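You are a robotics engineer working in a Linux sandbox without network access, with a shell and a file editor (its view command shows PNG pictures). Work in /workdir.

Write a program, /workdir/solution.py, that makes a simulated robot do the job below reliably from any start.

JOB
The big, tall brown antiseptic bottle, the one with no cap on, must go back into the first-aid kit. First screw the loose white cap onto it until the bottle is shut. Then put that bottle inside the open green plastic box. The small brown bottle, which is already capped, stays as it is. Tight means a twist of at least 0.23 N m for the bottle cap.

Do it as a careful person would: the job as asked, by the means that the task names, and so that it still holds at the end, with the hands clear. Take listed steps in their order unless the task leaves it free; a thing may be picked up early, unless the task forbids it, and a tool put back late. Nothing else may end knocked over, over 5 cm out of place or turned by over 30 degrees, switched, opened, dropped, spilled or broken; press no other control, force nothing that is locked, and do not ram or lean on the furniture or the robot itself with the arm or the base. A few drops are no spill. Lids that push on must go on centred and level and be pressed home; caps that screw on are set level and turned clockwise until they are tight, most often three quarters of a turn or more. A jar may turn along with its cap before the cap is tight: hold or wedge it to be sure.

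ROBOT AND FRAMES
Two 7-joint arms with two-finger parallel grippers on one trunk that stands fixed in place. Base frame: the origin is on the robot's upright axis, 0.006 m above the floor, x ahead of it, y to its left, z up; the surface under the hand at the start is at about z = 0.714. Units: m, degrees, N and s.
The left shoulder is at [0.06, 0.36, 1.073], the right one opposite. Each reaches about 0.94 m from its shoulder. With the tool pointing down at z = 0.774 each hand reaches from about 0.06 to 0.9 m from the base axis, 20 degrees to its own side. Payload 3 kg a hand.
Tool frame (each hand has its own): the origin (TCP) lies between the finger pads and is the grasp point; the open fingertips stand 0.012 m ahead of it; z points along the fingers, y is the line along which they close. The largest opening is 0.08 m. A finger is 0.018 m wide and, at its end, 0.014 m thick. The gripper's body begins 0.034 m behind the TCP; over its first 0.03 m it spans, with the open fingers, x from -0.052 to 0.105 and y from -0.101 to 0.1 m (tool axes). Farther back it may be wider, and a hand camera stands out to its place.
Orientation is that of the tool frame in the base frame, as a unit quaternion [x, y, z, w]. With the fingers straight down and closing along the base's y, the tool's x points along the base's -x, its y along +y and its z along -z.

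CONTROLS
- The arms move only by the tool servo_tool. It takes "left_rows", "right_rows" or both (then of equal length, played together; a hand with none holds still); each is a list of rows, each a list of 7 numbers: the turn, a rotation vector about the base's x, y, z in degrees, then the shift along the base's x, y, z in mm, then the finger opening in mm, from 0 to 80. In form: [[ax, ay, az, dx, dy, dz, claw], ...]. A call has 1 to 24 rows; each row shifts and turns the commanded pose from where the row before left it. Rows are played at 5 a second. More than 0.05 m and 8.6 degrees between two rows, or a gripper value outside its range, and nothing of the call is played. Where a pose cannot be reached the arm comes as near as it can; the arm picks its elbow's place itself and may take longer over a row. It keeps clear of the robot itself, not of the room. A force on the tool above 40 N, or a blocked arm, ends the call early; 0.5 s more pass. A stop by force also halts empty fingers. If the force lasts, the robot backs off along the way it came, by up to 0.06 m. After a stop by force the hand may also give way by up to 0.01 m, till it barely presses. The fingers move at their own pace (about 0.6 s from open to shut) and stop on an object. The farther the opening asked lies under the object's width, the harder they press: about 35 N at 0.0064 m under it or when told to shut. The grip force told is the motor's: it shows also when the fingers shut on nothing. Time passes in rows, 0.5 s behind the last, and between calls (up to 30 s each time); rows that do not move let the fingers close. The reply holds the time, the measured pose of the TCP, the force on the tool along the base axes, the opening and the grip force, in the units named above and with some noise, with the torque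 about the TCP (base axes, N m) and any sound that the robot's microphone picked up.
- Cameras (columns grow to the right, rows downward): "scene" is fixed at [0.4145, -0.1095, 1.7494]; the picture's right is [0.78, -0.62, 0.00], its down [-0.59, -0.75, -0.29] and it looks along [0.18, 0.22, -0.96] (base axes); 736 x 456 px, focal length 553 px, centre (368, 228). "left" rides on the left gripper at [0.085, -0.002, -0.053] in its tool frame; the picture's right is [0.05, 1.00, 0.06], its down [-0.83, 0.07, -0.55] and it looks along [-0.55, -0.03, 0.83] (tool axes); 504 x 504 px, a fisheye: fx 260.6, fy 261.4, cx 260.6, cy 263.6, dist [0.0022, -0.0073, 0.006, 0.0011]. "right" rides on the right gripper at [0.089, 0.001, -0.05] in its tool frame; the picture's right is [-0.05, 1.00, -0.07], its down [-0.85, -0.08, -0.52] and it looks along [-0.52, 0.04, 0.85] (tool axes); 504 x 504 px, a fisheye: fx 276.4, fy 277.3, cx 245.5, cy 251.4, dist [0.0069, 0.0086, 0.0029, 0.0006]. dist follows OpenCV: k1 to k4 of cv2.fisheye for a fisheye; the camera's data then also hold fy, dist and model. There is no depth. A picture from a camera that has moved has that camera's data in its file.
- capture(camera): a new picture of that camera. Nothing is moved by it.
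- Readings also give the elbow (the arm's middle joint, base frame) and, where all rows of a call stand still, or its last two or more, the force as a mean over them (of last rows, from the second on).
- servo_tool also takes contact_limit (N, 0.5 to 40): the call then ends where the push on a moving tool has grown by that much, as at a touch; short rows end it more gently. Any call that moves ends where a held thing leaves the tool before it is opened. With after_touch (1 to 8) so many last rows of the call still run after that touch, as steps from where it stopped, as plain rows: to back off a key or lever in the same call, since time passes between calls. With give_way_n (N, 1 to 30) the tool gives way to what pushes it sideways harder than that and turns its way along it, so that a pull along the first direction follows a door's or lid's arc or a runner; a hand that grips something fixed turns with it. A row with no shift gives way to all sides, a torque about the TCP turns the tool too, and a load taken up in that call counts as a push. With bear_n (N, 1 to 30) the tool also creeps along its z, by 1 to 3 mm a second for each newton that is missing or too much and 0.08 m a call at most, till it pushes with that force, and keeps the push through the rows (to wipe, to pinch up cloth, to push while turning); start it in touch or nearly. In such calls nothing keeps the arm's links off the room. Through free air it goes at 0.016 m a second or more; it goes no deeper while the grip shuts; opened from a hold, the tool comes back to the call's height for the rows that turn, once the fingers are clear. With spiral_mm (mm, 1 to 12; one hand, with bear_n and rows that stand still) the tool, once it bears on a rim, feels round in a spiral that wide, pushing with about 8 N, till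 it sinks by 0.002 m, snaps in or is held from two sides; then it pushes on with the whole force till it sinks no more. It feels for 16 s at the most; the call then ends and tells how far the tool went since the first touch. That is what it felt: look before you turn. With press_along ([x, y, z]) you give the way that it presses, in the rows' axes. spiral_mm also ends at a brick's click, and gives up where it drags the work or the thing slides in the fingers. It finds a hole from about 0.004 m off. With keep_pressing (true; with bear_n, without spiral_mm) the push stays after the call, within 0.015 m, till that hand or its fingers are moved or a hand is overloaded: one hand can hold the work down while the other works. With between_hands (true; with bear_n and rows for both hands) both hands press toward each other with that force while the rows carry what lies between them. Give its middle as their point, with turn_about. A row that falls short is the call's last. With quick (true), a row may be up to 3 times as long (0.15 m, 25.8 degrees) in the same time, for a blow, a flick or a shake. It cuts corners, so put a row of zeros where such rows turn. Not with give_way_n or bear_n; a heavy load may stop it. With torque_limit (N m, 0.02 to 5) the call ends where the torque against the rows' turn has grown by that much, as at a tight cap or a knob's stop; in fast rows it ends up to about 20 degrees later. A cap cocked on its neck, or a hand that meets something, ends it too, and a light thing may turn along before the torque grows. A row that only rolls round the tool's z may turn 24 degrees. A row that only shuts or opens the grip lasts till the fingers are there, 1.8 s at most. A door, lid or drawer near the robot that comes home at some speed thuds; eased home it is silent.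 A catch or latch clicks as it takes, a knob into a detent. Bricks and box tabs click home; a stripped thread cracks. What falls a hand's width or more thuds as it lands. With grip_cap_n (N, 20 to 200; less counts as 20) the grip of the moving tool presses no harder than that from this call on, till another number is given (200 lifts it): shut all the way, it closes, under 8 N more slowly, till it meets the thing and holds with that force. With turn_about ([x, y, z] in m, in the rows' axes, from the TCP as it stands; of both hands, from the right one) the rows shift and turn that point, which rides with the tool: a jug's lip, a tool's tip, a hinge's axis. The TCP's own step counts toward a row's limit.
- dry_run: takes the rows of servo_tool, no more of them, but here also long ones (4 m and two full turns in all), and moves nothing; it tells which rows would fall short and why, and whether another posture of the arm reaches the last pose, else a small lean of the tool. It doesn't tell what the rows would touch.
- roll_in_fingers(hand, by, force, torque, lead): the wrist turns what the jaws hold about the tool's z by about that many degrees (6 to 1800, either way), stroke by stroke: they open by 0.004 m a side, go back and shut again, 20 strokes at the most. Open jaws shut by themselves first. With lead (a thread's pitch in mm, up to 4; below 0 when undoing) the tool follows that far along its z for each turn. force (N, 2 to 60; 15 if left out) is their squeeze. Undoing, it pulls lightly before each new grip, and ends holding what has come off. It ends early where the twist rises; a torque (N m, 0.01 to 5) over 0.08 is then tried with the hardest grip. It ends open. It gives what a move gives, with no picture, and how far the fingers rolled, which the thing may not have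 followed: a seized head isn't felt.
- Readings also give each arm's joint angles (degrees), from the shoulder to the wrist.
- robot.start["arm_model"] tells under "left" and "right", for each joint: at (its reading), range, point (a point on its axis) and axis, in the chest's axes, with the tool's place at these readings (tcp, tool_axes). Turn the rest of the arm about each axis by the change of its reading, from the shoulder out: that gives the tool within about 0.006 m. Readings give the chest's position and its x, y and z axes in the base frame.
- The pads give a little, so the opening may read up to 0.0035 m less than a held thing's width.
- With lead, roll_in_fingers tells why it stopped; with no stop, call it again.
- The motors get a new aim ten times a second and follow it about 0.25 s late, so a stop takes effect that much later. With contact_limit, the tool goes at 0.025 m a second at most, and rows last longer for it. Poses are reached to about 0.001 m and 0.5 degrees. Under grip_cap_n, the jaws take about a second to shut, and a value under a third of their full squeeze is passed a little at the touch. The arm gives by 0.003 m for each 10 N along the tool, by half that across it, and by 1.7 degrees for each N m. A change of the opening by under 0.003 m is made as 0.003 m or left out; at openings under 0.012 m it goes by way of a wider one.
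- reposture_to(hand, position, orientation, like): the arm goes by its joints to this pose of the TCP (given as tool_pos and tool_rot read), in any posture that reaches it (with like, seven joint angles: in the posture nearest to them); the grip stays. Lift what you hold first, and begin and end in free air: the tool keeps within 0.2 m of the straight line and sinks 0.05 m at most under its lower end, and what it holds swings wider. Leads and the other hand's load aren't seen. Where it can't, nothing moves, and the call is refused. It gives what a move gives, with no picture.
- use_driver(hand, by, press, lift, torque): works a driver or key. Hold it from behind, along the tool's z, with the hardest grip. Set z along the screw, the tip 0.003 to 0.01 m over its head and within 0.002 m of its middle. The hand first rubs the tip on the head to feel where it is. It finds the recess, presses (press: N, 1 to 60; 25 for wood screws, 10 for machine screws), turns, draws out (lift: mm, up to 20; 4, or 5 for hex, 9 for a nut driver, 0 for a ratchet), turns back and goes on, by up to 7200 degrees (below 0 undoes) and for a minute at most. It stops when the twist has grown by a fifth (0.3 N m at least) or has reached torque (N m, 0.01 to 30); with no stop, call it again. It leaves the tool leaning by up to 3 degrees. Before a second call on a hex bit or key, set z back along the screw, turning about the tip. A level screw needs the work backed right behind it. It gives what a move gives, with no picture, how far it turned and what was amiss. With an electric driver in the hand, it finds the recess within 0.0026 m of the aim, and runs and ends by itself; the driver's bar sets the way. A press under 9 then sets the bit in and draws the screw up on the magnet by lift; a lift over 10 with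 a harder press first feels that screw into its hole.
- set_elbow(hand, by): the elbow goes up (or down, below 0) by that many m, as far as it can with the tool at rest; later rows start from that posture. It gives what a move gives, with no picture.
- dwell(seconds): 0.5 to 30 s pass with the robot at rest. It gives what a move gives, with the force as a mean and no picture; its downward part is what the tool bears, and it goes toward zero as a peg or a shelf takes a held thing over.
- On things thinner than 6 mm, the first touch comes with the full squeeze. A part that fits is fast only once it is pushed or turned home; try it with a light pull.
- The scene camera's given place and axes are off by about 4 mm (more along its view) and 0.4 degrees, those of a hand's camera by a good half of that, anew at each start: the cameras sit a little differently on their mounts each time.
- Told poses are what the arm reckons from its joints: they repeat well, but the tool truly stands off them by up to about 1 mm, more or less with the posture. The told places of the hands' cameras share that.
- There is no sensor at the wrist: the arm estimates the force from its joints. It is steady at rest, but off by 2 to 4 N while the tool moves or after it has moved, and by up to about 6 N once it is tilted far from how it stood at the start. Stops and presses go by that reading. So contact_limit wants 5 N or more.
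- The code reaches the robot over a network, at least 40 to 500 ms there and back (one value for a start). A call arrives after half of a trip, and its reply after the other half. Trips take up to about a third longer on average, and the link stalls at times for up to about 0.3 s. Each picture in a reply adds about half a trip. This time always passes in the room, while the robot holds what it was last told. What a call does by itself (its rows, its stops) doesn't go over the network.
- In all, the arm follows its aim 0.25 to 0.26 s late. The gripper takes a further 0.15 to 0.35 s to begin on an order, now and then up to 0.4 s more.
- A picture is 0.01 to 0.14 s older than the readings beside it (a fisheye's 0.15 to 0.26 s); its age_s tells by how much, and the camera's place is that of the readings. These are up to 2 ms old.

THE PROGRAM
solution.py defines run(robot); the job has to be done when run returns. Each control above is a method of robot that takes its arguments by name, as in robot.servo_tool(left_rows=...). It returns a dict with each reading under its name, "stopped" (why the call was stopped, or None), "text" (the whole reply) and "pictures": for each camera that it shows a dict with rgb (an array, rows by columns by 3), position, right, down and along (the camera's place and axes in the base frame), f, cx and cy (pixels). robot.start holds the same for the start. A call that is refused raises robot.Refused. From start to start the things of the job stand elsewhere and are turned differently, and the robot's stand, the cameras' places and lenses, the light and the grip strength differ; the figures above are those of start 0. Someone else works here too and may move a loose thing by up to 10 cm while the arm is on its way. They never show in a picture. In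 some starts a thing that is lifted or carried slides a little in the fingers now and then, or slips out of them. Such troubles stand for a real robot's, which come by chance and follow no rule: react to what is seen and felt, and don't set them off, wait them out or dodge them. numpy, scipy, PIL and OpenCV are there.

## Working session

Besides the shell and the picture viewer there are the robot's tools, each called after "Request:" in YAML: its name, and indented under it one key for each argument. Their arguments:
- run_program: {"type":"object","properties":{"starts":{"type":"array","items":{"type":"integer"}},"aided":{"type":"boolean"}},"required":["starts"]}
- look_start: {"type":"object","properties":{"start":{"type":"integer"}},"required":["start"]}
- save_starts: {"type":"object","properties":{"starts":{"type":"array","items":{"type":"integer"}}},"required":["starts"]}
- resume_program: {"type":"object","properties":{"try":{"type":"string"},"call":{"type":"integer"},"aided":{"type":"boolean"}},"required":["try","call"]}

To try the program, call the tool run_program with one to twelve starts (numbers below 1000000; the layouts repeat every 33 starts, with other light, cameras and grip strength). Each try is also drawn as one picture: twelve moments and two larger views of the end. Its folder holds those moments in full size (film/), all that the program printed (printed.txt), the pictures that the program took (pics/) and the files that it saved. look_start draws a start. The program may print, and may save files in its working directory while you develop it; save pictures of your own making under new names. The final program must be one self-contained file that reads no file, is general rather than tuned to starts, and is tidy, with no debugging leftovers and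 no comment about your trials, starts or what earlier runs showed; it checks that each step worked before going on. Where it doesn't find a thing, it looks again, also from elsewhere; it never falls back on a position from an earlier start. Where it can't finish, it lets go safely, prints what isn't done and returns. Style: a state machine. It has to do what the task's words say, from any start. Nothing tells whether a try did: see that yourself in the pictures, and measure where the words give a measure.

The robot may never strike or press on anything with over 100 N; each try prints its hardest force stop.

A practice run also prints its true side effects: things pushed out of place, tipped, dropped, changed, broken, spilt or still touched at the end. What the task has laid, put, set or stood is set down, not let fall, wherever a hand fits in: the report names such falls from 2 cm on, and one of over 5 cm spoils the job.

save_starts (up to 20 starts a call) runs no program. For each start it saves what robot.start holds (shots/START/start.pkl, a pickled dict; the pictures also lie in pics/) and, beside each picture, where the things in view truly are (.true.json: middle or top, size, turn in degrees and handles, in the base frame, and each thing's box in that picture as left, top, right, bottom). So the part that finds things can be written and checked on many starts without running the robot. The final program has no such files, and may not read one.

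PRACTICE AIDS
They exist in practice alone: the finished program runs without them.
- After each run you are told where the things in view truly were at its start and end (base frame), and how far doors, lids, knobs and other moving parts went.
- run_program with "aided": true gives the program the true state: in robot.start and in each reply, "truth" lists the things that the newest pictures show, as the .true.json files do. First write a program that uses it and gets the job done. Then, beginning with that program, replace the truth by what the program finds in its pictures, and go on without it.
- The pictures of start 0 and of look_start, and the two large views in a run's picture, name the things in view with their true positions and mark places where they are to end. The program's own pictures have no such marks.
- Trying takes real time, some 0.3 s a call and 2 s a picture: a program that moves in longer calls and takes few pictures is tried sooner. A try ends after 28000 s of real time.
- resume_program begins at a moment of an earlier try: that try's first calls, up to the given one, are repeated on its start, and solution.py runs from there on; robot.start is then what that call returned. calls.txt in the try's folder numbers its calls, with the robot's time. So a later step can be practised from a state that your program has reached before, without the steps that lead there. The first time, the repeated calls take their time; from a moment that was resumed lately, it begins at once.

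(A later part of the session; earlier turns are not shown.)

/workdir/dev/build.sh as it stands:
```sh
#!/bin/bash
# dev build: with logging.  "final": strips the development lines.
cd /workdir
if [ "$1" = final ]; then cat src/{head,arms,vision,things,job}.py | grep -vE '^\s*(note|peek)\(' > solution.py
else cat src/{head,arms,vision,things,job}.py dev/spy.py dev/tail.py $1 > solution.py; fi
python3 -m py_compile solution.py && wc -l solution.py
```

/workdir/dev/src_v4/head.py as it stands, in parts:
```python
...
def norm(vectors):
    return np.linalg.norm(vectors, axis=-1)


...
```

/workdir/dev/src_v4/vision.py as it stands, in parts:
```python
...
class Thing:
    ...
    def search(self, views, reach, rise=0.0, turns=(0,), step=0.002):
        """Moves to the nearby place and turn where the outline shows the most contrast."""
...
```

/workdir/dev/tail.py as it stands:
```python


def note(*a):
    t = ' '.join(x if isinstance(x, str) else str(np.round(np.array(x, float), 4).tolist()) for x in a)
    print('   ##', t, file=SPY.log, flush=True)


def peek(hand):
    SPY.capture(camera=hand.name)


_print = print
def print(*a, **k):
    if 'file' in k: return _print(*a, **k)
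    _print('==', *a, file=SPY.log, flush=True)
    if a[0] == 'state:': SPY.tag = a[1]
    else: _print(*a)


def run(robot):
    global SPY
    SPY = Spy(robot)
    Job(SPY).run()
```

View /workdir/dev/m1.png

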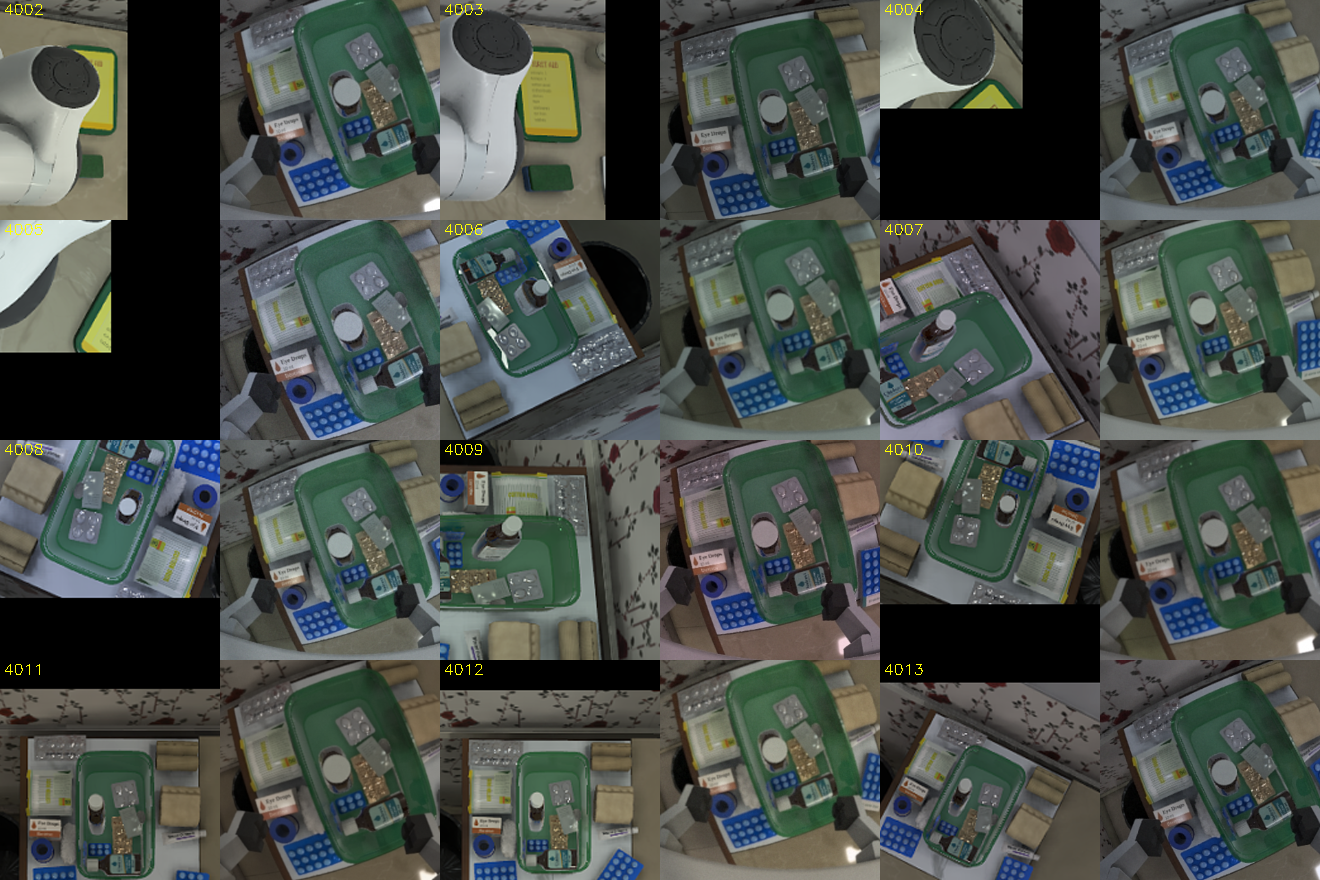

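Request:
run_program:
  starts: [4014,4015,4016,4017,4018,4019,4020,4021,4022,4023,4024,4025]

```text
start 4014: the program ran to its end; ended at 667 s after 430 calls; force stops 0; side effects: none; picture: runs/042_start4014/film.png
truly, at the start (base frame, m): antiseptic bottle middle [0.604, -0.004, 0.784], turned 77.0 degrees; first-aid box middle [0.776, 0.162, 0.755], turned -83.0 degrees; tablet strip middle [0.649, 0.264, 0.721], turned 11.0 degrees; tape spool middle [0.706, 0.293, 0.731], turned -83.0 degrees; bottle cap middle [0.506, 0.179, 0.728], turned -65.0 degrees; bottle cap middle [0.689, 0.195, 0.733], turned 7.0 degrees; short tablet strip middle [0.708, 0.212, 0.736], turned 97.0 degrees; cotton wool wad middle [0.728, 0.245, 0.727]; eye drop carton middle [0.746, 0.292, 0.732], turned -85.0 degrees; antiseptic bottle middle [0.695, 0.152, 0.733], turned 7.0 degrees; cut tablet strip middle [0.723, 0.185, 0.723], turned -83.0 degrees; tablet strip middle [0.704, 0.031, 0.731], turned -82.0 degrees; plaster pack middle [0.694, 0.03, 0.723], turned -83.0 degrees; vitamin strip middle [0.756, 0.146, 0.724], turned -82.0 degrees; tube cap middle [0.777, -0.011, 0.729], turned 13.0 degrees; cotton bud pouch middle [0.822, 0.295, 0.726]
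truly, at the end (base frame, m): antiseptic bottle middle [0.779, 0.196, 0.787], turned 7.0 degrees; first-aid box middle [0.776, 0.162, 0.755], turned -83.0 degrees; bottle cap middle [0.779, 0.196, 0.846], turned -144.0 degrees; tablet strip middle [0.649, 0.264, 0.721], turned 11.0 degrees; tape spool middle [0.706, 0.293, 0.731], turned -83.0 degrees; bottle cap middle [0.689, 0.195, 0.733], turned 7.0 degrees; short tablet strip middle [0.708, 0.212, 0.736], turned 97.0 degrees; cotton wool wad middle [0.728, 0.245, 0.727]; eye drop carton middle [0.746, 0.292, 0.732], turned -85.0 degrees; antiseptic bottle middle [0.695, 0.152, 0.733], turned 7.0 degrees; cut tablet strip middle [0.723, 0.185, 0.723], turned -83.0 degrees
state: prepare
state: find_box
state: find_table
state: plan
state: find_cap
state: plan
state: find_bottle
state: plan
state: choose_spots
state: plan
state: stand_bottle
The load has slipped out of the right hand.
state: check_bottle
state: plan
state: stand_bottle
The load has slipped out of the right hand.
state: check_bottle
state: plan
state: stand_bottle
The load has slipped out of the right hand.
state: check_bottle
state: plan
state: stand_bottle
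state: check_bottle
state: plan
state: hold_bottle
state: measure_mouth
state: pick_cap
state: seat_cap
state: check_seat
state: screw_cap
The cap took a twist of 0.40 N m.
state: check_shut
state: choose_berth
state: pick_bottle
state: stow_bottle
The load has slipped out of the left hand.
state: check_bottle
state: plan
state: find_bottle
state: plan
state: fetch_bottle
state: find_bottle
state: plan
state: raise_bottle
state: check_bottle
state: plan
state: stand_bottle
state: check_bottle
state: plan
state: choose_berth
state: pick_bottle
state: stow_bottle
state: check_stowed
state: finish
Done: the bottle is shut and in the box.

start 4015: the program ran to its end; ended at 289 s after 211 calls; force stops 0; side effects: none; picture: runs/042_start4015/film.png
truly, at the start (base frame, m): antiseptic bottle middle [0.367, 0.022, 0.794], turned 52.0 degrees; first-aid box middle [0.782, 0.054, 0.765], turned -89.0 degrees; tablet strip middle [0.635, -0.081, 0.741], turned -148.0 degrees; plaster pack middle [0.63, -0.072, 0.733], turned -148.0 degrees; tablet strip middle [0.655, 0.168, 0.73], turned 18.0 degrees; bottle cap middle [0.518, 0.084, 0.738], turned -82.0 degrees; tube cap middle [0.765, -0.118, 0.738], turned 7.0 degrees; ointment tube middle [0.76, -0.08, 0.733], turned 7.0 degrees; tape spool middle [0.725, 0.192, 0.741], turned -89.0 degrees; antiseptic bottle middle [0.7, 0.053, 0.743], turned 1.0 degrees; crepe bandage middle [0.812, -0.069, 0.749]; bottle cap middle [0.699, 0.096, 0.743], turned 1.0 degrees; medicine spoon middle [0.752, 0.001, 0.734], turned -87.0 degrees; short tablet strip middle [0.719, 0.11, 0.746], turned 91.0 degrees; eye drop carton middle [0.765, 0.186, 0.743], turned -91.0 degrees; cotton wool wad middle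 [0.744, 0.143, 0.736]
truly, at the end (base frame, m): antiseptic bottle middle [0.784, 0.088, 0.797], turned -1.0 degrees; first-aid box middle [0.782, 0.054, 0.765], turned -89.0 degrees; bottle cap middle [0.784, 0.088, 0.856], turned -174.0 degrees; tablet strip middle [0.655, 0.168, 0.73], turned 18.0 degrees; tape spool middle [0.725, 0.192, 0.741], turned -89.0 degrees; eye drop carton middle [0.765, 0.186, 0.743], turned -91.0 degrees; short tablet strip middle [0.719, 0.11, 0.746], turned 91.0 degrees; bottle cap middle [0.699, 0.096, 0.743], turned 1.0 degrees
state: prepare
state: find_box
state: find_table
state: plan
state: find_cap
state: plan
state: find_bottle
state: plan
state: choose_spots
state: plan
state: stand_bottle
state: check_bottle
state: plan
state: hold_bottle
state: measure_mouth
state: pick_cap
state: seat_cap
state: check_seat
state: screw_cap
The cap took a twist of 0.43 N m.
state: check_shut
state: choose_berth
state: pick_bottle
state: stow_bottle
state: check_stowed
state: finish
Done: the bottle is shut and in the box.

start 4016: the program ran to its end; ended at 381 s after 226 calls; force stops 1, the hardest at 46 N; side effects: none; picture: runs/042_start4016/film.png
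truly, at the start (base frame, m): antiseptic bottle middle [0.501, 0.044, 0.789], turned 144.0 degrees; first-aid box middle [0.86, 0.033, 0.76], turned -93.0 degrees; tablet strip middle [0.754, 0.156, 0.726], turned 0.0 degrees; bottle cap middle [0.587, 0.089, 0.734], turned -69.0 degrees; tape spool middle [0.815, 0.175, 0.736], turned -94.0 degrees; eye drop carton middle [0.854, 0.166, 0.739], turned -96.0 degrees; bottle cap middle [0.781, 0.081, 0.739], turned -3.0 degrees; short tablet strip middle [0.802, 0.094, 0.742], turned 86.0 degrees; cotton wool wad middle [0.826, 0.118, 0.732]; tablet strip middle [0.734, -0.124, 0.737], turned -43.0 degrees; plaster pack middle [0.726, -0.132, 0.729], turned -43.0 degrees; cut tablet strip middle [0.812, 0.065, 0.729], turned -93.0 degrees; antiseptic bottle middle [0.778, 0.038, 0.739], turned -3.0 degrees; cotton bud pouch middle [0.929, 0.155, 0.731]; vitamin strip middle [0.837, 0.02, 0.729], turned -93.0 degrees
truly, at the end (base frame, m): antiseptic bottle middle [0.869, 0.066, 0.792], turned -6.0 degrees; first-aid box middle [0.86, 0.033, 0.76], turned -93.0 degrees
state: prepare
state: find_box
state: find_table
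state: plan
state: find_cap
state: plan
state: find_bottle
state: plan
state: choose_spots
state: plan
state: stand_bottle
state: check_bottle
state: plan
state: hold_bottle
state: measure_mouth
state: pick_cap
state: seat_cap
state: check_seat
state: screw_cap
The cap took a twist of 0.33 N m.
state: check_shut
state: choose_berth
state: pick_bottle
state: stow_bottle
state: check_stowed
state: finish
Done: the bottle is shut and in the box.

start 4017: the program ran to its end; ended at 320 s after 208 calls; force stops 0; side effects: none; picture: runs/042_start4017/film.png
truly, at the start (base frame, m): antiseptic bottle middle [0.518, -0.236, 0.793], turned -86.0 degrees; first-aid box middle [0.81, 0.085, 0.764], turned -89.0 degrees; bottle cap middle [0.545, 0.119, 0.737], turned -70.0 degrees; bottle cap middle [0.727, 0.127, 0.742], turned 1.0 degrees; antiseptic bottle middle [0.728, 0.084, 0.742], turned 1.0 degrees; tablet strip middle [0.702, -0.058, 0.74], turned -120.0 degrees; tablet strip middle [0.694, 0.2, 0.729], turned 5.0 degrees; plaster pack middle [0.694, -0.052, 0.732], turned -120.0 degrees; short tablet strip middle [0.747, 0.142, 0.745], turned 90.0 degrees; cut tablet strip middle [0.76, 0.114, 0.732], turned -89.0 degrees; tape spool middle [0.754, 0.224, 0.739], turned 91.0 degrees; tube cap middle [0.792, -0.085, 0.737], turned 7.0 degrees; cotton wool wad middle [0.771, 0.17, 0.735]
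truly, at the end (base frame, m): antiseptic bottle middle [0.813, 0.119, 0.796], turned 179.0 degrees; first-aid box middle [0.81, 0.085, 0.764], turned -89.0 degrees; bottle cap middle [0.813, 0.119, 0.855], turned -162.0 degrees; tablet strip middle [0.694, 0.2, 0.729], turned 5.0 degrees; tape spool middle [0.754, 0.224, 0.739], turned 91.0 degrees; bottle cap middle [0.727, 0.127, 0.742], turned 1.0 degrees; short tablet strip middle [0.747, 0.142, 0.745], turned 90.0 degrees
state: prepare
state: find_box
state: find_table
state: plan
state: find_cap
state: plan
state: find_bottle
state: plan
state: choose_spots
state: plan
state: stand_bottle
state: check_bottle
state: plan
state: hold_bottle
state: measure_mouth
state: pick_cap
state: seat_cap
state: check_seat
state: screw_cap
The cap took a twist of 0.36 N m.
state: check_shut
state: choose_berth
state: pick_bottle
state: stow_bottle
state: check_stowed
state: finish
Done: the bottle is shut and in the box.

start 4018: the program ran to its end; ended at 318 s after 203 calls; force stops 0; side effects: none; picture: runs/042_start4018/film.png
truly, at the start (base frame, m): antiseptic bottle middle [0.463, -0.05, 0.78], turned 111.0 degrees; first-aid box middle [0.838, -0.084, 0.751], turned -95.0 degrees; bottle cap middle [0.574, -0.024, 0.724], turned -145.0 degrees; tablet strip middle [0.736, 0.043, 0.716], turned -2.0 degrees; tape spool middle [0.797, 0.06, 0.727], turned -96.0 degrees; bottle cap middle [0.76, -0.033, 0.729], turned -5.0 degrees; tablet strip middle [0.711, -0.238, 0.726], turned -80.0 degrees; short tablet strip middle [0.782, -0.021, 0.732], turned 84.0 degrees; plaster pack middle [0.701, -0.239, 0.719], turned -80.0 degrees; cotton wool wad middle [0.808, 0.008, 0.723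]; antiseptic bottle middle [0.756, -0.076, 0.729], turned -5.0 degrees; eye drop carton middle [0.836, 0.05, 0.728], turned -98.0 degrees
truly, at the end (base frame, m): antiseptic bottle middle [0.847, -0.049, 0.783], turned -7.0 degrees; first-aid box middle [0.838, -0.084, 0.751], turned -95.0 degrees; tablet strip middle [0.711, -0.238, 0.726], turned -80.0 degrees; plaster pack middle [0.701, -0.239, 0.719], turned -80.0 degrees
state: prepare
state: find_box
state: find_table
state: plan
state: find_cap
state: plan
state: find_bottle
state: plan
state: choose_spots
state: plan
state: stand_bottle
state: check_bottle
state: plan
state: hold_bottle
state: measure_mouth
state: pick_cap
state: seat_cap
state: check_seat
state: screw_cap
The cap took a twist of 0.35 N m.
state: check_shut
state: choose_berth
state: pick_bottle
state: stow_bottle
state: check_stowed
state: finish
Done: the bottle is shut and in the box.

start 4019: the program ran to its end; ended at 361 s after 206 calls; force stops 0; side effects: none; picture: runs/042_start4019/film.png
truly, at the start (base frame, m): antiseptic bottle middle [0.299, -0.118, 0.778], turned -89.0 degrees; first-aid box middle [0.812, -0.064, 0.749], turned -96.0 degrees; tablet strip middle [0.71, 0.064, 0.715], turned -2.0 degrees; tape spool middle [0.772, 0.08, 0.726], turned -96.0 degrees; bottle cap middle [0.56, 0.012, 0.723], turned -144.0 degrees; tablet strip middle [0.68, -0.18, 0.725], turned -123.0 degrees; short tablet strip middle [0.756, 0.0, 0.73], turned 84.0 degrees; plaster pack middle [0.672, -0.173, 0.717], turned -124.0 degrees; bottle cap middle [0.734, -0.012, 0.728], turned -5.0 degrees; eye drop carton middle [0.811, 0.07, 0.726], turned -98.0 degrees; cotton wool wad middle [0.782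, 0.028, 0.722]; antiseptic bottle middle [0.73, -0.055, 0.728], turned -5.0 degrees; cut tablet strip middle [0.765, -0.029, 0.718], turned -95.0 degrees; tube cap middle [0.774, -0.23, 0.722], turned 0.0 degrees; cotton bud pouch middle [0.885, 0.056, 0.72]; vitamin strip middle [0.788, -0.075, 0.718], turned -95.0 degrees
truly, at the end (base frame, m): antiseptic bottle middle [0.821, -0.029, 0.781], turned 175.0 degrees; first-aid box middle [0.812, -0.064, 0.749], turned -96.0 degrees
state: prepare
state: find_box
state: find_table
state: plan
state: find_cap
state: plan
state: find_bottle
state: plan
state: choose_spots
state: plan
state: stand_bottle
state: check_bottle
state: plan
state: hold_bottle
state: measure_mouth
state: pick_cap
state: seat_cap
state: check_seat
state: screw_cap
The cap took a twist of 0.41 N m.
state: check_shut
state: choose_berth
state: pick_bottle
state: stow_bottle
state: check_stowed
state: finish
Done: the bottle is shut and in the box.

start 4020: the program ran to its end; ended at 382 s after 217 calls; force stops 0; side effects: none; picture: runs/042_start4020/film.png
truly, at the start (base frame, m): antiseptic bottle middle [0.686, -0.102, 0.781], turned -82.0 degrees; first-aid box middle [0.895, -0.003, 0.752], turned -95.0 degrees; bottle cap middle [0.644, 0.076, 0.725], turned -102.0 degrees
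truly, at the end (base frame, m): antiseptic bottle middle [0.904, 0.03, 0.784], turned 172.0 degrees; first-aid box middle [0.895, -0.003, 0.752], turned -95.0 degrees
state: prepare
state: find_box
state: find_table
state: plan
state: find_cap
state: plan
state: find_bottle
state: plan
state: choose_spots
state: plan
state: stand_bottle
state: check_bottle
state: plan
state: hold_bottle
state: measure_mouth
state: pick_cap
state: seat_cap
state: check_seat
state: screw_cap
The cap took a twist of 0.34 N m.
state: check_shut
state: choose_berth
state: pick_bottle
state: stow_bottle
state: check_stowed
state: finish
Done: the bottle is shut and in the box.

start 4021: the program ran to its end; ended at 301 s after 206 calls; force stops 0; side effects: none; picture: runs/042_start4021/film.png
truly, at the start (base frame, m): antiseptic bottle middle [0.656, -0.228, 0.78], turned 5.0 degrees; first-aid box middle [0.836, 0.098, 0.751], turned -83.0 degrees; bottle cap middle [0.579, 0.106, 0.725], turned -134.0 degrees; tablet strip middle [0.71, 0.201, 0.717], turned 10.0 degrees; bottle cap middle [0.749, 0.132, 0.73], turned 7.0 degrees; short tablet strip middle [0.768, 0.148, 0.733], turned 96.0 degrees; tape spool middle [0.767, 0.23, 0.727], turned -84.0 degrees; antiseptic bottle middle [0.754, 0.089, 0.73], turned 7.0 degrees; cotton wool wad middle [0.788, 0.181, 0.724]; eye drop carton middle [0.807, 0.228, 0.728], turned -86.0 degrees; cut tablet strip middle [0.783, 0.122, 0.72], turned -83.0 degrees; vitamin strip middle [0.815, 0.082, 0.72], turned -83.0 degrees; medicine spoon middle [0.812, 0.042, 0.721], turned -82.0 degrees; empty foil wrapper middle [0.842, 0.067, 0.723], its own corners [[0.81, 0.07, 0.723], [0.822, 0.042, 0.724], [0.875, 0.064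, 0.723], [0.863, 0.093, 0.722]], 100% lying open; tablet strip middle [0.725, -0.068, 0.727], turned -61.0 degrees; plaster pack middle [0.715, -0.072, 0.72], turned -61.0 degrees
truly, at the end (base frame, m): antiseptic bottle middle [0.837, 0.133, 0.783], turned 4.0 degrees; first-aid box middle [0.836, 0.098, 0.751], turned -83.0 degrees; bottle cap middle [0.837, 0.133, 0.842], turned 140.0 degrees; tablet strip middle [0.71, 0.201, 0.717], turned 10.0 degrees
state: prepare
state: find_box
state: find_table
state: plan
state: find_cap
state: plan
state: find_bottle
state: plan
state: choose_spots
state: plan
state: stand_bottle
state: check_bottle
state: plan
state: hold_bottle
state: measure_mouth
state: pick_cap
state: seat_cap
state: check_seat
state: screw_cap
The cap took a twist of 0.49 N m.
state: check_shut
state: choose_berth
state: pick_bottle
state: stow_bottle
state: check_stowed
state: finish
Done: the bottle is shut and in the box.

start 4022: the program ran to its end; ended at 286 s after 208 calls; force stops 1, the hardest at 40 N; side effects: none; picture: runs/042_start4022/film.png
truly, at the start (base frame, m): antiseptic bottle middle [0.45, -0.289, 0.795], turned 113.0 degrees; first-aid box middle [0.847, -0.026, 0.766], turned -92.0 degrees; bottle cap middle [0.596, 0.026, 0.74], turned -106.0 degrees
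truly, at the end (base frame, m): antiseptic bottle middle [0.852, 0.009, 0.798], turned -3.0 degrees; first-aid box middle [0.847, -0.026, 0.766], turned -92.0 degrees
state: prepare
state: find_box
state: find_table
state: plan
state: find_cap
state: plan
state: find_bottle
state: plan
state: choose_spots
state: plan
state: stand_bottle
state: check_bottle
state: plan
state: hold_bottle
state: measure_mouth
state: pick_cap
state: seat_cap
state: check_seat
state: screw_cap
The cap took a twist of 0.39 N m.
state: check_shut
state: choose_berth
state: pick_bottle
state: stow_bottle
state: check_stowed
state: finish
Done: the bottle is shut and in the box.

start 4023: the program ran to its end; ended at 377 s after 243 calls; force stops 0; side effects: none; picture: runs/042_start4023/film.png
truly, at the start (base frame, m): antiseptic bottle middle [0.283, -0.009, 0.796], turned -52.0 degrees; first-aid box middle [0.77, 0.06, 0.767], turned -87.0 degrees; tape spool middle [0.709, 0.196, 0.743], turned -87.0 degrees; tablet strip middle [0.622, -0.084, 0.743], turned -135.0 degrees; tablet strip middle [0.62, 0.164, 0.732], turned 18.0 degrees; eye drop carton middle [0.749, 0.192, 0.746], turned -89.0 degrees; plaster pack middle [0.615, -0.076, 0.735], turned -135.0 degrees; cotton wool wad middle [0.729, 0.148, 0.738]; short tablet strip middle [0.705, 0.114, 0.748], turned 93.0 degrees; bottle cap middle [0.686, 0.099, 0.745], turned 3.0 degrees; tube cap middle [0.76, -0.114, 0.741], turned 9.0 degrees; bottle cap middle [0.51, 0.096, 0.74], turned -103.0 degrees; ointment tube middle [0.753, -0.074, 0.736], turned 9.0 degrees; cotton bud pouch middle [0.824, 0.19, 0.737]; crepe bandage middle [0.805, -0.062, 0.751]; cut tablet strip middle [0.719, 0.087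, 0.735], turned -87.0 degrees
truly, at the end (base frame, m): antiseptic bottle middle [0.772, 0.095, 0.799], turned -179.0 degrees; first-aid box middle [0.77, 0.06, 0.767], turned -87.0 degrees; bottle cap middle [0.772, 0.095, 0.858], turned 166.0 degrees; tablet strip middle [0.62, 0.164, 0.732], turned 18.0 degrees; tape spool middle [0.709, 0.196, 0.743], turned -87.0 degrees; eye drop carton middle [0.749, 0.192, 0.746], turned -89.0 degrees; short tablet strip middle [0.705, 0.114, 0.748], turned 93.0 degrees; bottle cap middle [0.686, 0.099, 0.745], turned 3.0 degrees; cotton wool wad middle [0.729, 0.148, 0.738]
truly, parts that move: right bench drawer slides from 0 (shut) to 330 (open) mm: 0 at the start, 0 to 0 on the way, 0 at the end
state: prepare
state: find_box
state: find_table
state: plan
state: find_cap
state: plan
state: find_bottle
state: find_bottle
state: plan
state: choose_spots
state: plan
state: stand_bottle
state: check_bottle
state: plan
state: hold_bottle
state: measure_mouth
state: pick_cap
state: seat_cap
state: check_seat
state: screw_cap
The cap took a twist of 0.42 N m.
state: check_shut
state: choose_berth
state: pick_bottle
state: stow_bottle
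state: check_stowed
state: finish
Done: the bottle is shut and in the box.

start 4024: the program ran to its end; ended at 643 s after 437 calls; force stops 0; side effects: none; picture: runs/042_start4024/film.png
truly, at the start (base frame, m): antiseptic bottle middle [0.454, -0.034, 0.786], turned -107.0 degrees; first-aid box middle [0.766, 0.092, 0.757], turned -88.0 degrees; tablet strip middle [0.657, -0.071, 0.733], turned -121.0 degrees; plaster pack middle [0.648, -0.064, 0.725], turned -121.0 degrees; tablet strip middle [0.648, 0.204, 0.722], turned 6.0 degrees; tape spool middle [0.707, 0.229, 0.732], turned -88.0 degrees; tube cap middle [0.75, -0.078, 0.73], turned 8.0 degrees; eye drop carton middle [0.747, 0.224, 0.735], turned -90.0 degrees; short tablet strip middle [0.702, 0.147, 0.737], turned 91.0 degrees; bottle cap middle [0.682, 0.132, 0.735], turned 2.0 degrees; cotton wool wad middle [0.726, 0.18, 0.728]; ointment tube middle [0.746, -0.042, 0.725], turned 8.0 degrees; bottle cap middle [0.503, 0.122, 0.73], turned -113.0 degrees; antiseptic bottle middle [0.684, 0.089, 0.735], turned 2.0 degrees; cut tablet strip middle [0.715, 0.12, 0.725], turned -88.0 degrees; crepe bandage middle [0.797, -0.031, 0.741]
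truly, at the end (base frame, m): antiseptic bottle middle [0.767, 0.127, 0.789], turned 180.0 degrees; first-aid box middle [0.766, 0.092, 0.757], turned -88.0 degrees; bottle cap middle [0.767, 0.127, 0.848], turned -71.0 degrees; tablet strip middle [0.648, 0.204, 0.722], turned 6.0 degrees; tape spool middle [0.707, 0.229, 0.732], turned -88.0 degrees; eye drop carton middle [0.747, 0.224, 0.735], turned -90.0 degrees; short tablet strip middle [0.702, 0.147, 0.737], turned 91.0 degrees; bottle cap middle [0.682, 0.132, 0.735], turned 2.0 degrees; cotton wool wad middle [0.726, 0.18, 0.728]
state: prepare
state: find_box
state: find_table
state: plan
state: find_cap
state: plan
state: find_bottle
state: plan
state: choose_spots
state: plan
state: stand_bottle
state: check_bottle
state: plan
state: hold_bottle
state: measure_mouth
state: pick_cap
state: seat_cap
The load has slipped out of the left hand.
state: check_cap
state: plan
state: clear_cap
state: stand_bottle
The load has slipped out of the right hand.
state: check_bottle
state: plan
state: clear_cap
state: stand_bottle
state: check_bottle
state: plan
state: clear_cap
state: fetch_cap
state: check_cap
state: plan
state: clear_cap
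state: tip_cap
state: check_cap
state: plan
state: clear_cap
state: tip_cap
state: check_cap
state: plan
state: stand_bottle
state: check_bottle
state: plan
state: hold_bottle
state: measure_mouth
state: pick_cap
state: seat_cap
state: check_seat
state: screw_cap
The cap took a twist of 0.53 N m.
state: check_shut
state: choose_berth
state: pick_bottle
state: stow_bottle
state: check_stowed
state: finish
Done: the bottle is shut and in the box.

start 4025: the program ran to its end; ended at 374 s after 258 calls; force stops 0; side effects: none; picture: runs/042_start4025/film.png
truly, at the start (base frame, m): antiseptic bottle middle [0.329, -0.032, 0.794], turned -130.0 degrees; first-aid box middle [0.824, 0.117, 0.765], turned -88.0 degrees; tablet strip middle [0.714, -0.062, 0.741], turned -65.0 degrees; plaster pack middle [0.705, -0.065, 0.733], turned -66.0 degrees; bottle cap middle [0.566, 0.142, 0.739], turned -115.0 degrees; tube cap middle [0.81, -0.056, 0.739], turned 8.0 degrees; ointment tube middle [0.805, -0.017, 0.734], turned 8.0 degrees; tablet strip middle [0.707, 0.23, 0.731], turned 6.0 degrees; bottle cap middle [0.741, 0.158, 0.743], turned 2.0 degrees; crepe bandage middle [0.856, -0.006, 0.75]; short tablet strip middle [0.761, 0.173, 0.747], turned 91.0 degrees; tape spool middle [0.766, 0.254, 0.741], turned -88.0 degrees; antiseptic bottle middle [0.742, 0.115, 0.744], turned 2.0 degrees; cotton wool wad middle [0.784, 0.199, 0.737]; medicine spoon middle [0.796, 0.064, 0.735], turned -87.0 degrees; cut tablet strip middle [0.774, 0.145, 0.734], turned -88.0 degrees
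truly, at the end (base frame, m): antiseptic bottle middle [0.83, 0.15, 0.797], turned -177.0 degrees; first-aid box middle [0.824, 0.117, 0.765], turned -88.0 degrees; bottle cap middle [0.83, 0.15, 0.856], turned 158.0 degrees; tablet strip middle [0.707, 0.23, 0.731], turned 6.0 degrees; tape spool middle [0.766, 0.254, 0.741], turned -88.0 degrees; bottle cap middle [0.741, 0.158, 0.743], turned 2.0 degrees; short tablet strip middle [0.761, 0.173, 0.747], turned 92.0 degrees
truly, parts that move: right bench drawer slides from 0 (shut) to 330 (open) mm: 0 at the start, 0 to 0 on the way, 0 at the end; dial turns from 0 (shut) to 355 (open) degrees: 0 at the start, 0 to 0 on the way, 0 at the end
state: prepare
state: find_box
state: find_box
state: find_table
state: plan
state: find_cap
state: plan
state: find_bottle
state: plan
state: choose_spots
state: plan
state: stand_bottle
state: check_bottle
state: plan
state: hold_bottle
state: measure_mouth
state: pick_cap
state: seat_cap
state: check_seat
state: screw_cap
The cap took a twist of 0.48 N m.
state: check_shut
state: choose_berth
state: pick_bottle
state: stow_bottle
state: check_stowed
state: finish
Done: the bottle is shut and in the box.
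```

```bash
cd /workdir; cp solution.py dev/final_v4.py; grep -v -E 's (servo_tool|dwell|capture|dry_run)$' runs/042_start4016/calls.txt runs/042_start4022/calls.txt; for s in 4016 4022 4017; do echo $s; python3 - $s <<'E'
import sys
t0=0;o=[]
for l in open(f'/workdir/runs/042_start{sys.argv[1]}/calls.txt'):
    n,t,_,k=l.split()[:4];t=float(t)
    o.append({'servo_tool':f'{t-t0:.1f}','dwell':'','capture':f'[C{n}]','dry_run':'dry'}.get(k,k));t0=t
print(' '.join(x for x in o if x))
E
done
```

```text
runs/042_start4016/calls.txt:69 104.9 s reposture_to
runs/042_start4022/calls.txt:5 8.6 s reposture_to
runs/042_start4022/calls.txt:27 33.6 s reposture_to
4016
3.3 [C3] 3.5 [C6] 1.2 1.0 [C10] [C12] [C13] 3.6 1.2 [C17] 3.0 [C20] 3.0 [C23] 5.1 [C26] 2.2 [C29] 3.4 [C32] 2.1 [C35] 1.4 2.4 dry 3.2 1.0 [C42] 1.4 2.2 1.4 1.4 1.0 1.7 5.6 1.0 3.6 1.4 1.0 1.7 1.2 [C57] 2.2 [C60] 3.2 [C63] 2.2 [C66] 1.4 2.4 reposture_to 3.2 2.7 [C73] 1.5 [C76] 2.0 2.0 1.4 1.6 1.5 1.0 1.0 2.1 [C86] 3.2 [C89] 2.3 [C92] 1.2 2.2 [C96] 2.2 [C99] 3.2 [C102] 2.2 [C105] 2.1 1.0 1.0 1.4 1.6 1.6 2.4 3.0 1.2 1.0 1.1 1.0 1.0 [C120] 4.4 1.4 1.6 2.0 [C126] 3.2 [C129] 2.1 [C132] 2.1 1.0 1.4 3.4 1.4 2.6 1.4 3.4 1.5 2.6 1.4 4.2 2.0 2.6 1.4 3.4 1.4 2.6 1.4 3.3 1.4 2.4 1.2 3.2 1.2 2.4 1.5 3.2 2.2 2.5 1.2 3.2 1.4 2.4 1.5 3.1 1.3 2.4 1.4 3.0 1.8 2.4 1.4 3.1 1.4 1.4 2.0 1.7 [C182] 3.1 [C185] 2.2 [C188] 1.2 1.8 1.4 1.4 2.8 1.0 4.0 1.0 [C198] dry 1.0 4.2 1.8 [C204] 1.9 2.2 1.8 1.7 1.5 1.8 5.6 5.6 3.0 [C215] 1.2 1.8 4.0 1.9 1.0 1.8 1.6 [C224] 1.8 4.0
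4022
3.1 [C3] 3.0 reposture_to [C7] 0.9 0.7 [C11] [C13] [C14] 3.2 1.0 [C18] 2.6 [C21] 2.6 [C24] 3.2 2.6 reposture_to 1.8 [C30] 1.8 [C33] 2.9 [C36] 1.8 [C39] dry 1.4 [C43] 1.0 2.0 1.1 1.3 1.0 1.3 1.3 3.0 0.8 3.5 1.1 0.8 1.4 1.4 [C59] 1.9 [C62] 2.8 [C65] 1.8 [C68] 1.0 2.0 3.3 2.4 [C74] 1.2 [C77] 1.3 1.9 1.0 1.8 0.7 0.8 0.8 1.7 [C87] 2.8 [C90] 1.8 [C93] 0.9 2.0 [C97] 1.9 [C100] 2.8 [C103] 1.8 [C106] 1.7 1.1 1.6 1.3 2.1 2.8 1.0 0.7 0.8 [C117] 4.0 1.2 1.3 1.8 [C123] 2.8 [C126] 1.8 [C129] 1.8 0.7 0.8 1.6 3.9 1.9 2.4 1.3 3.2 1.2 2.3 1.4 3.1 1.2 2.4 1.3 3.2 1.0 2.3 1.4 3.0 0.9 2.2 1.3 3.0 1.0 2.1 1.4 3.0 1.1 1.2 1.5 1.5 [C164] 2.8 [C167] 1.8 [C170] 0.9 1.6 0.9 1.2 2.5 0.8 3.9 1.0 [C180] dry 0.9 3.6 0.8 [C186] 1.5 1.8 1.1 1.8 1.3 1.5 5.4 5.3 2.4 [C197] 0.9 1.5 3.8 1.6 0.8 1.5 1.3 [C206] 1.4 3.9
4017
3.2 [C3] 3.4 [C6] 1.0 0.8 [C10] [C12] [C13] 3.5 1.1 [C17] 2.8 [C20] 2.7 [C23] 3.2 2.6 reposture_to 1.9 [C29] 2.1 [C32] 3.1 [C35] 2.0 [C38] dry 0.8 [C42] 1.7 2.1 1.3 1.8 1.4 1.5 4.9 0.9 3.5 1.2 0.9 1.9 1.6 2.5 2.9 [C59] 2.0 [C62] 3.0 [C65] 1.9 [C68] 1.1 2.6 [C72] 1.4 [C75] 1.2 1.9 1.3 1.7 1.4 0.8 0.9 1.9 [C85] 3.1 [C88] 1.9 [C91] 1.1 1.8 [C95] 2.1 [C98] 3.0 [C101] 1.9 [C104] 1.8 0.9 1.1 1.8 1.4 2.1 2.7 1.0 [C114] 4.1 1.5 1.7 2.0 [C120] 3.0 [C123] 2.0 [C126] 1.8 0.9 1.4 4.1 2.2 2.5 1.4 3.3 1.3 2.4 1.5 3.3 1.0 2.5 1.7 3.3 1.1 2.5 1.4 3.1 1.1 2.3 1.7 3.1 1.3 2.2 2.1 3.0 1.3 2.3 1.5 3.1 1.7 1.2 1.7 1.2 [C164] 3.0 [C167] 2.0 [C170] 1.1 1.5 1.2 1.3 2.6 0.9 3.9 0.9 [C180] dry 0.9 3.3 0.9 [C186] 1.7 2.0 1.3 1.8 1.4 1.7 5.6 5.5 1.6 [C197] 1.0 1.7 3.8 1.7 0.9 1.7 1.4 [C206] 2.2 3.8
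```

View /workdir/runs/042_start4016/film.png

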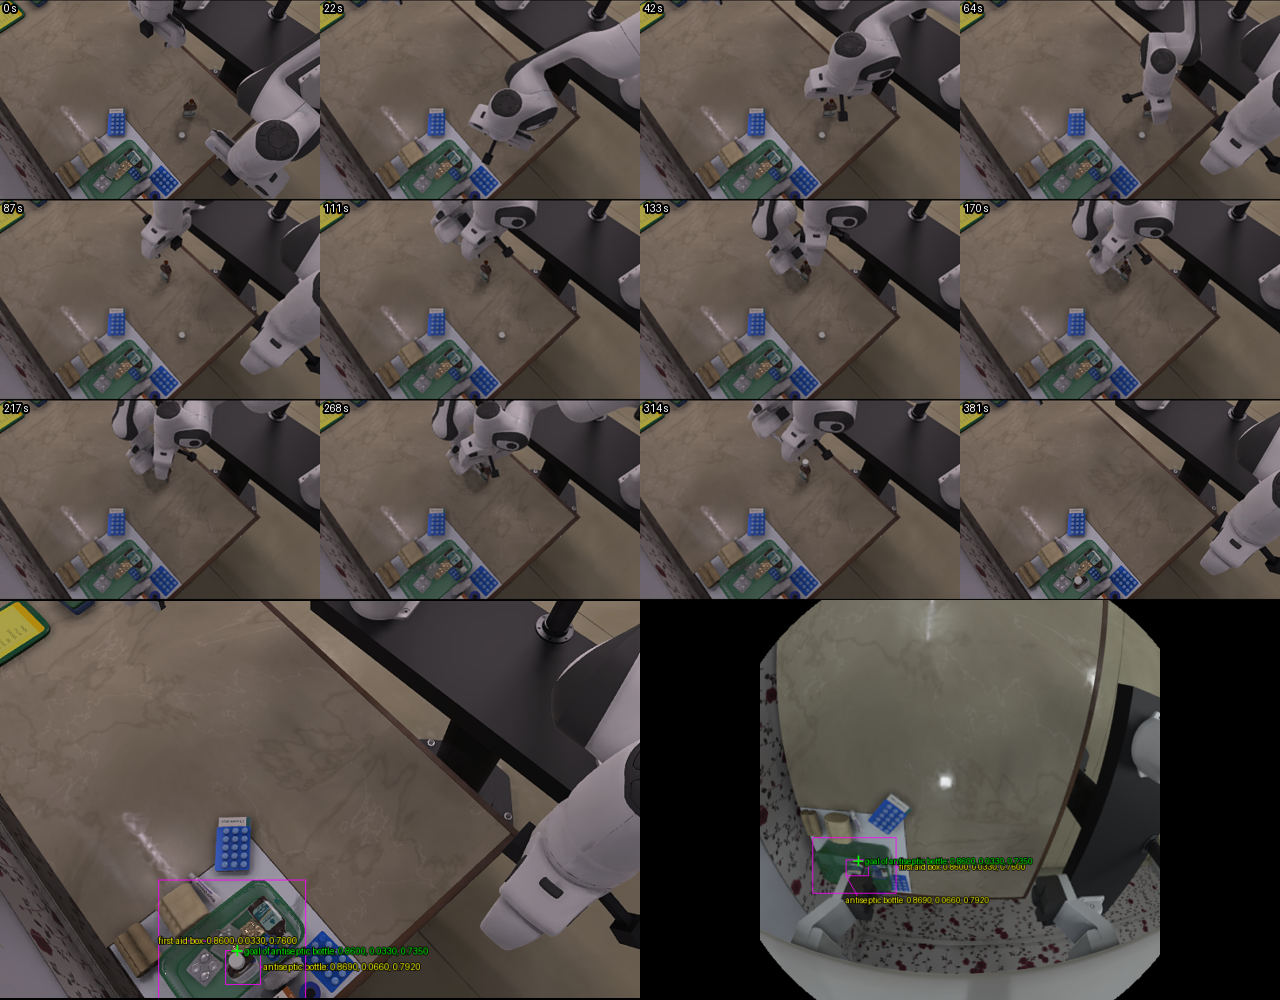

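```bash
cd /workdir && dev/build.sh
```

```text
1325 solution.py
```

Request:
run_program:
  starts: [4016,4022]

```text
start 4016: the program ran to its end; ended at 350 s after 212 calls; force stops 0; side effects: none; picture: runs/043_start4016/film.png
truly, at the start (base frame, m): antiseptic bottle middle [0.501, 0.044, 0.789], turned 144.0 degrees; first-aid box middle [0.86, 0.033, 0.76], turned -93.0 degrees; tablet strip middle [0.754, 0.156, 0.726], turned 0.0 degrees; bottle cap middle [0.587, 0.089, 0.734], turned -69.0 degrees; tape spool middle [0.815, 0.175, 0.736], turned -94.0 degrees; eye drop carton middle [0.854, 0.166, 0.739], turned -96.0 degrees; bottle cap middle [0.781, 0.081, 0.739], turned -3.0 degrees; short tablet strip middle [0.802, 0.094, 0.742], turned 86.0 degrees; cotton wool wad middle [0.826, 0.118, 0.732]; tablet strip middle [0.734, -0.124, 0.737], turned -43.0 degrees; plaster pack middle [0.726, -0.132, 0.729], turned -43.0 degrees; cut tablet strip middle [0.812, 0.065, 0.729], turned -93.0 degrees; antiseptic bottle middle [0.778, 0.038, 0.739], turned -3.0 degrees; cotton bud pouch middle [0.929, 0.155, 0.731]; vitamin strip middle [0.837, 0.02, 0.729], turned -93.0 degrees
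truly, at the end (base frame, m): antiseptic bottle middle [0.868, 0.067, 0.792], turned -6.0 degrees; first-aid box middle [0.86, 0.033, 0.76], turned -93.0 degrees
The cap took a twist of 0.36 N m.
Done: the bottle is shut and in the box.

start 4022: the program ran to its end; ended at 295 s after 215 calls; force stops 0; side effects: none; picture: runs/043_start4022/film.png
truly, at the start (base frame, m): antiseptic bottle middle [0.45, -0.289, 0.795], turned 113.0 degrees; first-aid box middle [0.847, -0.026, 0.766], turned -92.0 degrees; bottle cap middle [0.596, 0.026, 0.74], turned -106.0 degrees
truly, at the end (base frame, m): antiseptic bottle middle [0.852, 0.009, 0.798], turned -4.0 degrees; first-aid box middle [0.847, -0.026, 0.766], turned -92.0 degrees
The cap took a twist of 0.45 N m.
Done: the bottle is shut and in the box.
```

```bash
cd /workdir && dev/st.sh runs/043_*; cat > dev/forces.py <<'E'
import sys,re,numpy as np
for r in sys.argv[2:]:
    s=''
    for l in open(r+'/log.txt'):
        if l.startswith('== state'): s=l.split()[2]
        m=re.search(r' F (\[.*?\])',l)
        if m and (np.linalg.norm(eval(m[1]))>float(sys.argv[1]) or 'stopped in' in l and 'contact' not in l and 'left the tool' not in l): print(r[-13:],s,re.sub(r' q \[.*?\]','',l.strip())[:260])
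E
python3 dev/forces.py 12 runs/043_* runs/040_*
```

```text
4016: F S H seat_cap (z-1 s0) check_seat (7.9) screw_cap [-3,1,-1,4,2,36,29] check_shut (3.9) END
4022: F S H seat_cap (z-1 s0) check_seat (8.1) screw_cap [2,-4,-3,0,-4,28,24,46] check_shut (4.8) END
```

```bash
cd /workdir && cat > solution.py <<'E'
def run(robot):
    s = robot.start
    print({k: s[k] for k in s if k in ('t', 'stopped') or 'force' in k or 'width' in k or 'pos' in k and 'chest' not in k})
E
```

```text
(no output)
```

Request:
resume_program:
  try: "042_start4022"
  call: 129

```text
start 4022: the program ran to its end; ended at 155 s after 0 calls; force stops 1, the hardest at 40 N; side effects: antiseptic big is still touched; picture: runs/044_start4022/film.png
truly, at the start (base frame, m): antiseptic bottle middle [0.45, -0.289, 0.795], turned 113.0 degrees; first-aid box middle [0.847, -0.026, 0.766], turned -92.0 degrees; bottle cap middle [0.596, 0.026, 0.74], turned -106.0 degrees
truly, at the end (base frame, m): antiseptic bottle middle [0.451, -0.196, 0.795], turned 89.0 degrees; first-aid box middle [0.847, -0.026, 0.766], turned -92.0 degrees; bottle cap middle [0.451, -0.196, 0.858], turned -110.0 degrees; plaster pack middle [0.704, -0.137, 0.734], turned -121.0 degrees; tablet strip middle [0.712, -0.143, 0.742], turned -121.0 degrees; antiseptic bottle middle [0.765, -0.022, 0.745], turned -2.0 degrees; tube cap middle [0.821, -0.194, 0.739], turned 4.0 degrees; ointment tube middle [0.818, -0.158, 0.734], turned 4.0 degrees; bottle cap middle [0.767, 0.021, 0.744], turned -2.0 degrees; medicine spoon middle [0.815, -0.077, 0.736], turned -90.0 degrees; cut tablet strip middle [0.799, 0.006, 0.735], turned -92.0 degrees; vitamin strip middle [0.824, -0.038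, 0.735], turned -91.0 degrees; short tablet strip middle [0.788, 0.034, 0.748], turned 88.0 degrees; tablet strip middle [0.738, 0.095, 0.732], turned 2.0 degrees; crepe bandage middle [0.871, -0.15, 0.751]; empty foil wrapper middle [0.849, -0.057, 0.738], its own corners [[0.817, -0.049, 0.738], [0.825, -0.079, 0.739], [0.881, -0.064, 0.737], [0.873, -0.035, 0.736]], 100% lying open
{'stopped': None, 't': 155.3, 'left_tool_pos': [0.4503, -0.1957, 0.9442], 'left_wrist_force': [-1.7, -0.1, 1.3], 'left_gripper_width': 0.0796, 'left_grip_force': 0.0, 'right_tool_pos': [0.4506, -0.2107, 0.8086], 'right_wrist_force': [1.8, 0.7, 4.4], 'right_gripper_width': 0.029, 'right_grip_force': 40.4}
```

Request:
resume_program:
  try: "042_start4022"
  call: 170

```text
start 4022: the program ran to its end; ended at 225 s after 0 calls; force stops 0; side effects: antiseptic big is still touched; picture: runs/045_start4022/film.png
truly, at the start (base frame, m): antiseptic bottle middle [0.45, -0.289, 0.795], turned 113.0 degrees; first-aid box middle [0.847, -0.026, 0.766], turned -92.0 degrees; bottle cap middle [0.596, 0.026, 0.74], turned -106.0 degrees
truly, at the end (base frame, m): antiseptic bottle middle [0.451, -0.196, 0.795], turned 88.0 degrees; first-aid box middle [0.847, -0.026, 0.766], turned -92.0 degrees; bottle cap middle [0.449, -0.196, 0.854], turned -110.0 degrees; plaster pack middle [0.704, -0.137, 0.734], turned -121.0 degrees; tablet strip middle [0.712, -0.143, 0.742], turned -121.0 degrees; antiseptic bottle middle [0.765, -0.022, 0.745], turned -2.0 degrees; tube cap middle [0.821, -0.194, 0.739], turned 4.0 degrees; ointment tube middle [0.818, -0.158, 0.734], turned 4.0 degrees; bottle cap middle [0.767, 0.021, 0.744], turned -2.0 degrees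; medicine spoon middle [0.815, -0.077, 0.736], turned -90.0 degrees; cut tablet strip middle [0.799, 0.006, 0.735], turned -92.0 degrees; vitamin strip middle [0.824, -0.038, 0.735], turned -91.0 degrees; short tablet strip middle [0.788, 0.034, 0.748], turned 88.0 degrees; tablet strip middle [0.738, 0.095, 0.732], turned 2.0 degrees; crepe bandage middle [0.871, -0.15, 0.751]; empty foil wrapper middle [0.849, -0.057, 0.738], its own corners [[0.817, -0.049, 0.738], [0.825, -0.079, 0.739], [0.881, -0.064, 0.737], [0.873, -0.035, 0.736]], 100% lying open
{'stopped': None, 't': 224.8, 'left_tool_pos': [0.4499, -0.1958, 0.9439], 'left_wrist_force': [-1.3, 1.4, 2.1], 'left_gripper_width': 0.0796, 'left_grip_force': 0.0, 'right_tool_pos': [0.4502, -0.211, 0.8083], 'right_wrist_force': [0.9, 0.5, 3.6], 'right_gripper_width': 0.029, 'right_grip_force': 40.3}
```

```bash
cd /workdir && cat > solution.py <<'E'
def run(robot):
    print('\n'.join(l for l in robot.start['text'].split('\n') if not l.startswith(('left', 'chest'))))
E
```

```text
(no output)
```

Request:
resume_program:
  try: "042_start4022"
  call: 82

```text
start 4022: the program ran to its end; ended at 100 s after 0 calls; force stops 1, the hardest at 40 N; side effects: antiseptic big is still touched; picture: runs/046_start4022/film.png
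truly, at the start (base frame, m): antiseptic bottle middle [0.45, -0.289, 0.795], turned 113.0 degrees; first-aid box middle [0.847, -0.026, 0.766], turned -92.0 degrees; bottle cap middle [0.596, 0.026, 0.74], turned -106.0 degrees
truly, at the end (base frame, m): antiseptic bottle middle [0.45, -0.196, 0.795], turned 89.0 degrees; first-aid box middle [0.847, -0.026, 0.766], turned -92.0 degrees; plaster pack middle [0.704, -0.137, 0.734], turned -121.0 degrees; tablet strip middle [0.712, -0.143, 0.742], turned -121.0 degrees; bottle cap middle [0.596, 0.026, 0.74], turned -106.0 degrees; antiseptic bottle middle [0.765, -0.022, 0.745], turned -2.0 degrees; ointment tube middle [0.818, -0.158, 0.734], turned 4.0 degrees; bottle cap middle [0.767, 0.021, 0.744], turned -2.0 degrees; medicine spoon middle [0.815, -0.077, 0.736], turned -90.0 degrees; cut tablet strip middle [0.799, 0.006, 0.735], turned -92.0 degrees; vitamin strip middle [0.824, -0.038, 0.735], turned -91.0 degrees; short tablet strip middle [0.788, 0.034, 0.748], turned 88.0 degrees; tablet strip middle [0.738, 0.095, 0.732], turned 2.0 degrees; crepe bandage middle [0.871, -0.15, 0.751]; empty foil wrapper middle [0.849, -0.057, 0.738], its own corners [[0.817, -0.049, 0.738], [0.825, -0.079, 0.739], [0.881, -0.064, 0.737], [0.873, -0.035, 0.736]], 100% lying open
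t: 99.9
right_tool_pos: [0.4496, -0.2104, 0.8088]
right_tool_rot: [-0.606, 0.62, 0.349, 0.355]
right_wrist_force: [2.6, 0.2, 0.3]
right_mean force: [2.56, 0.34, 0.31]
right_torque: [0.0, 0.53, -0.07]
right_gripper_width: 0.029
right_grip_force: 40.6
right_joint angles: [25.6, 22.7, -22.9, 145.0, 89.5, 67.8, -164.1]
right_elbow: [0.247, -0.3063, 1.335]
right joints allow a turn about the tool's z of: [280.0, -40.0]
stops so far: 1, the hardest at 40 N
```

```bash
cd /workdir && cat > solution.py <<'E'
def run(robot):
    print('\n'.join(l for l in robot.start['text'].split('\n') if not any(k in l for k in ('chest', 'rot', 'elbow', 'allow', 'torque', 'mean', 'grip_force'))))
E
python3 - <<'E'
from PIL import Image
import glob
W=Image.new('RGB',(300*5,300*2))
for r,s in enumerate((4016,4022)):
    fs=sorted(glob.glob(f'/workdir/runs/042_start{s}/pics/*.png'));k=[f for f in fs if 44<int(f.split('/')[-1][:3])<84]
    print([f.split('/')[-1] for f in k])
    for i,f in enumerate(k[:5]): W.paste(Image.open(f).convert('RGB').resize((300,300)),(300*i,300*r))
W.save('/workdir/dev/m1.png')
E
```

```text
['051_right.png', '071_right.png', '074_right.png', '078_right.png', '082_right.png']
['046_right.png', '051_right.png', '070_right.png', '074_right.png', '077_right.png', '081_right.png']
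```

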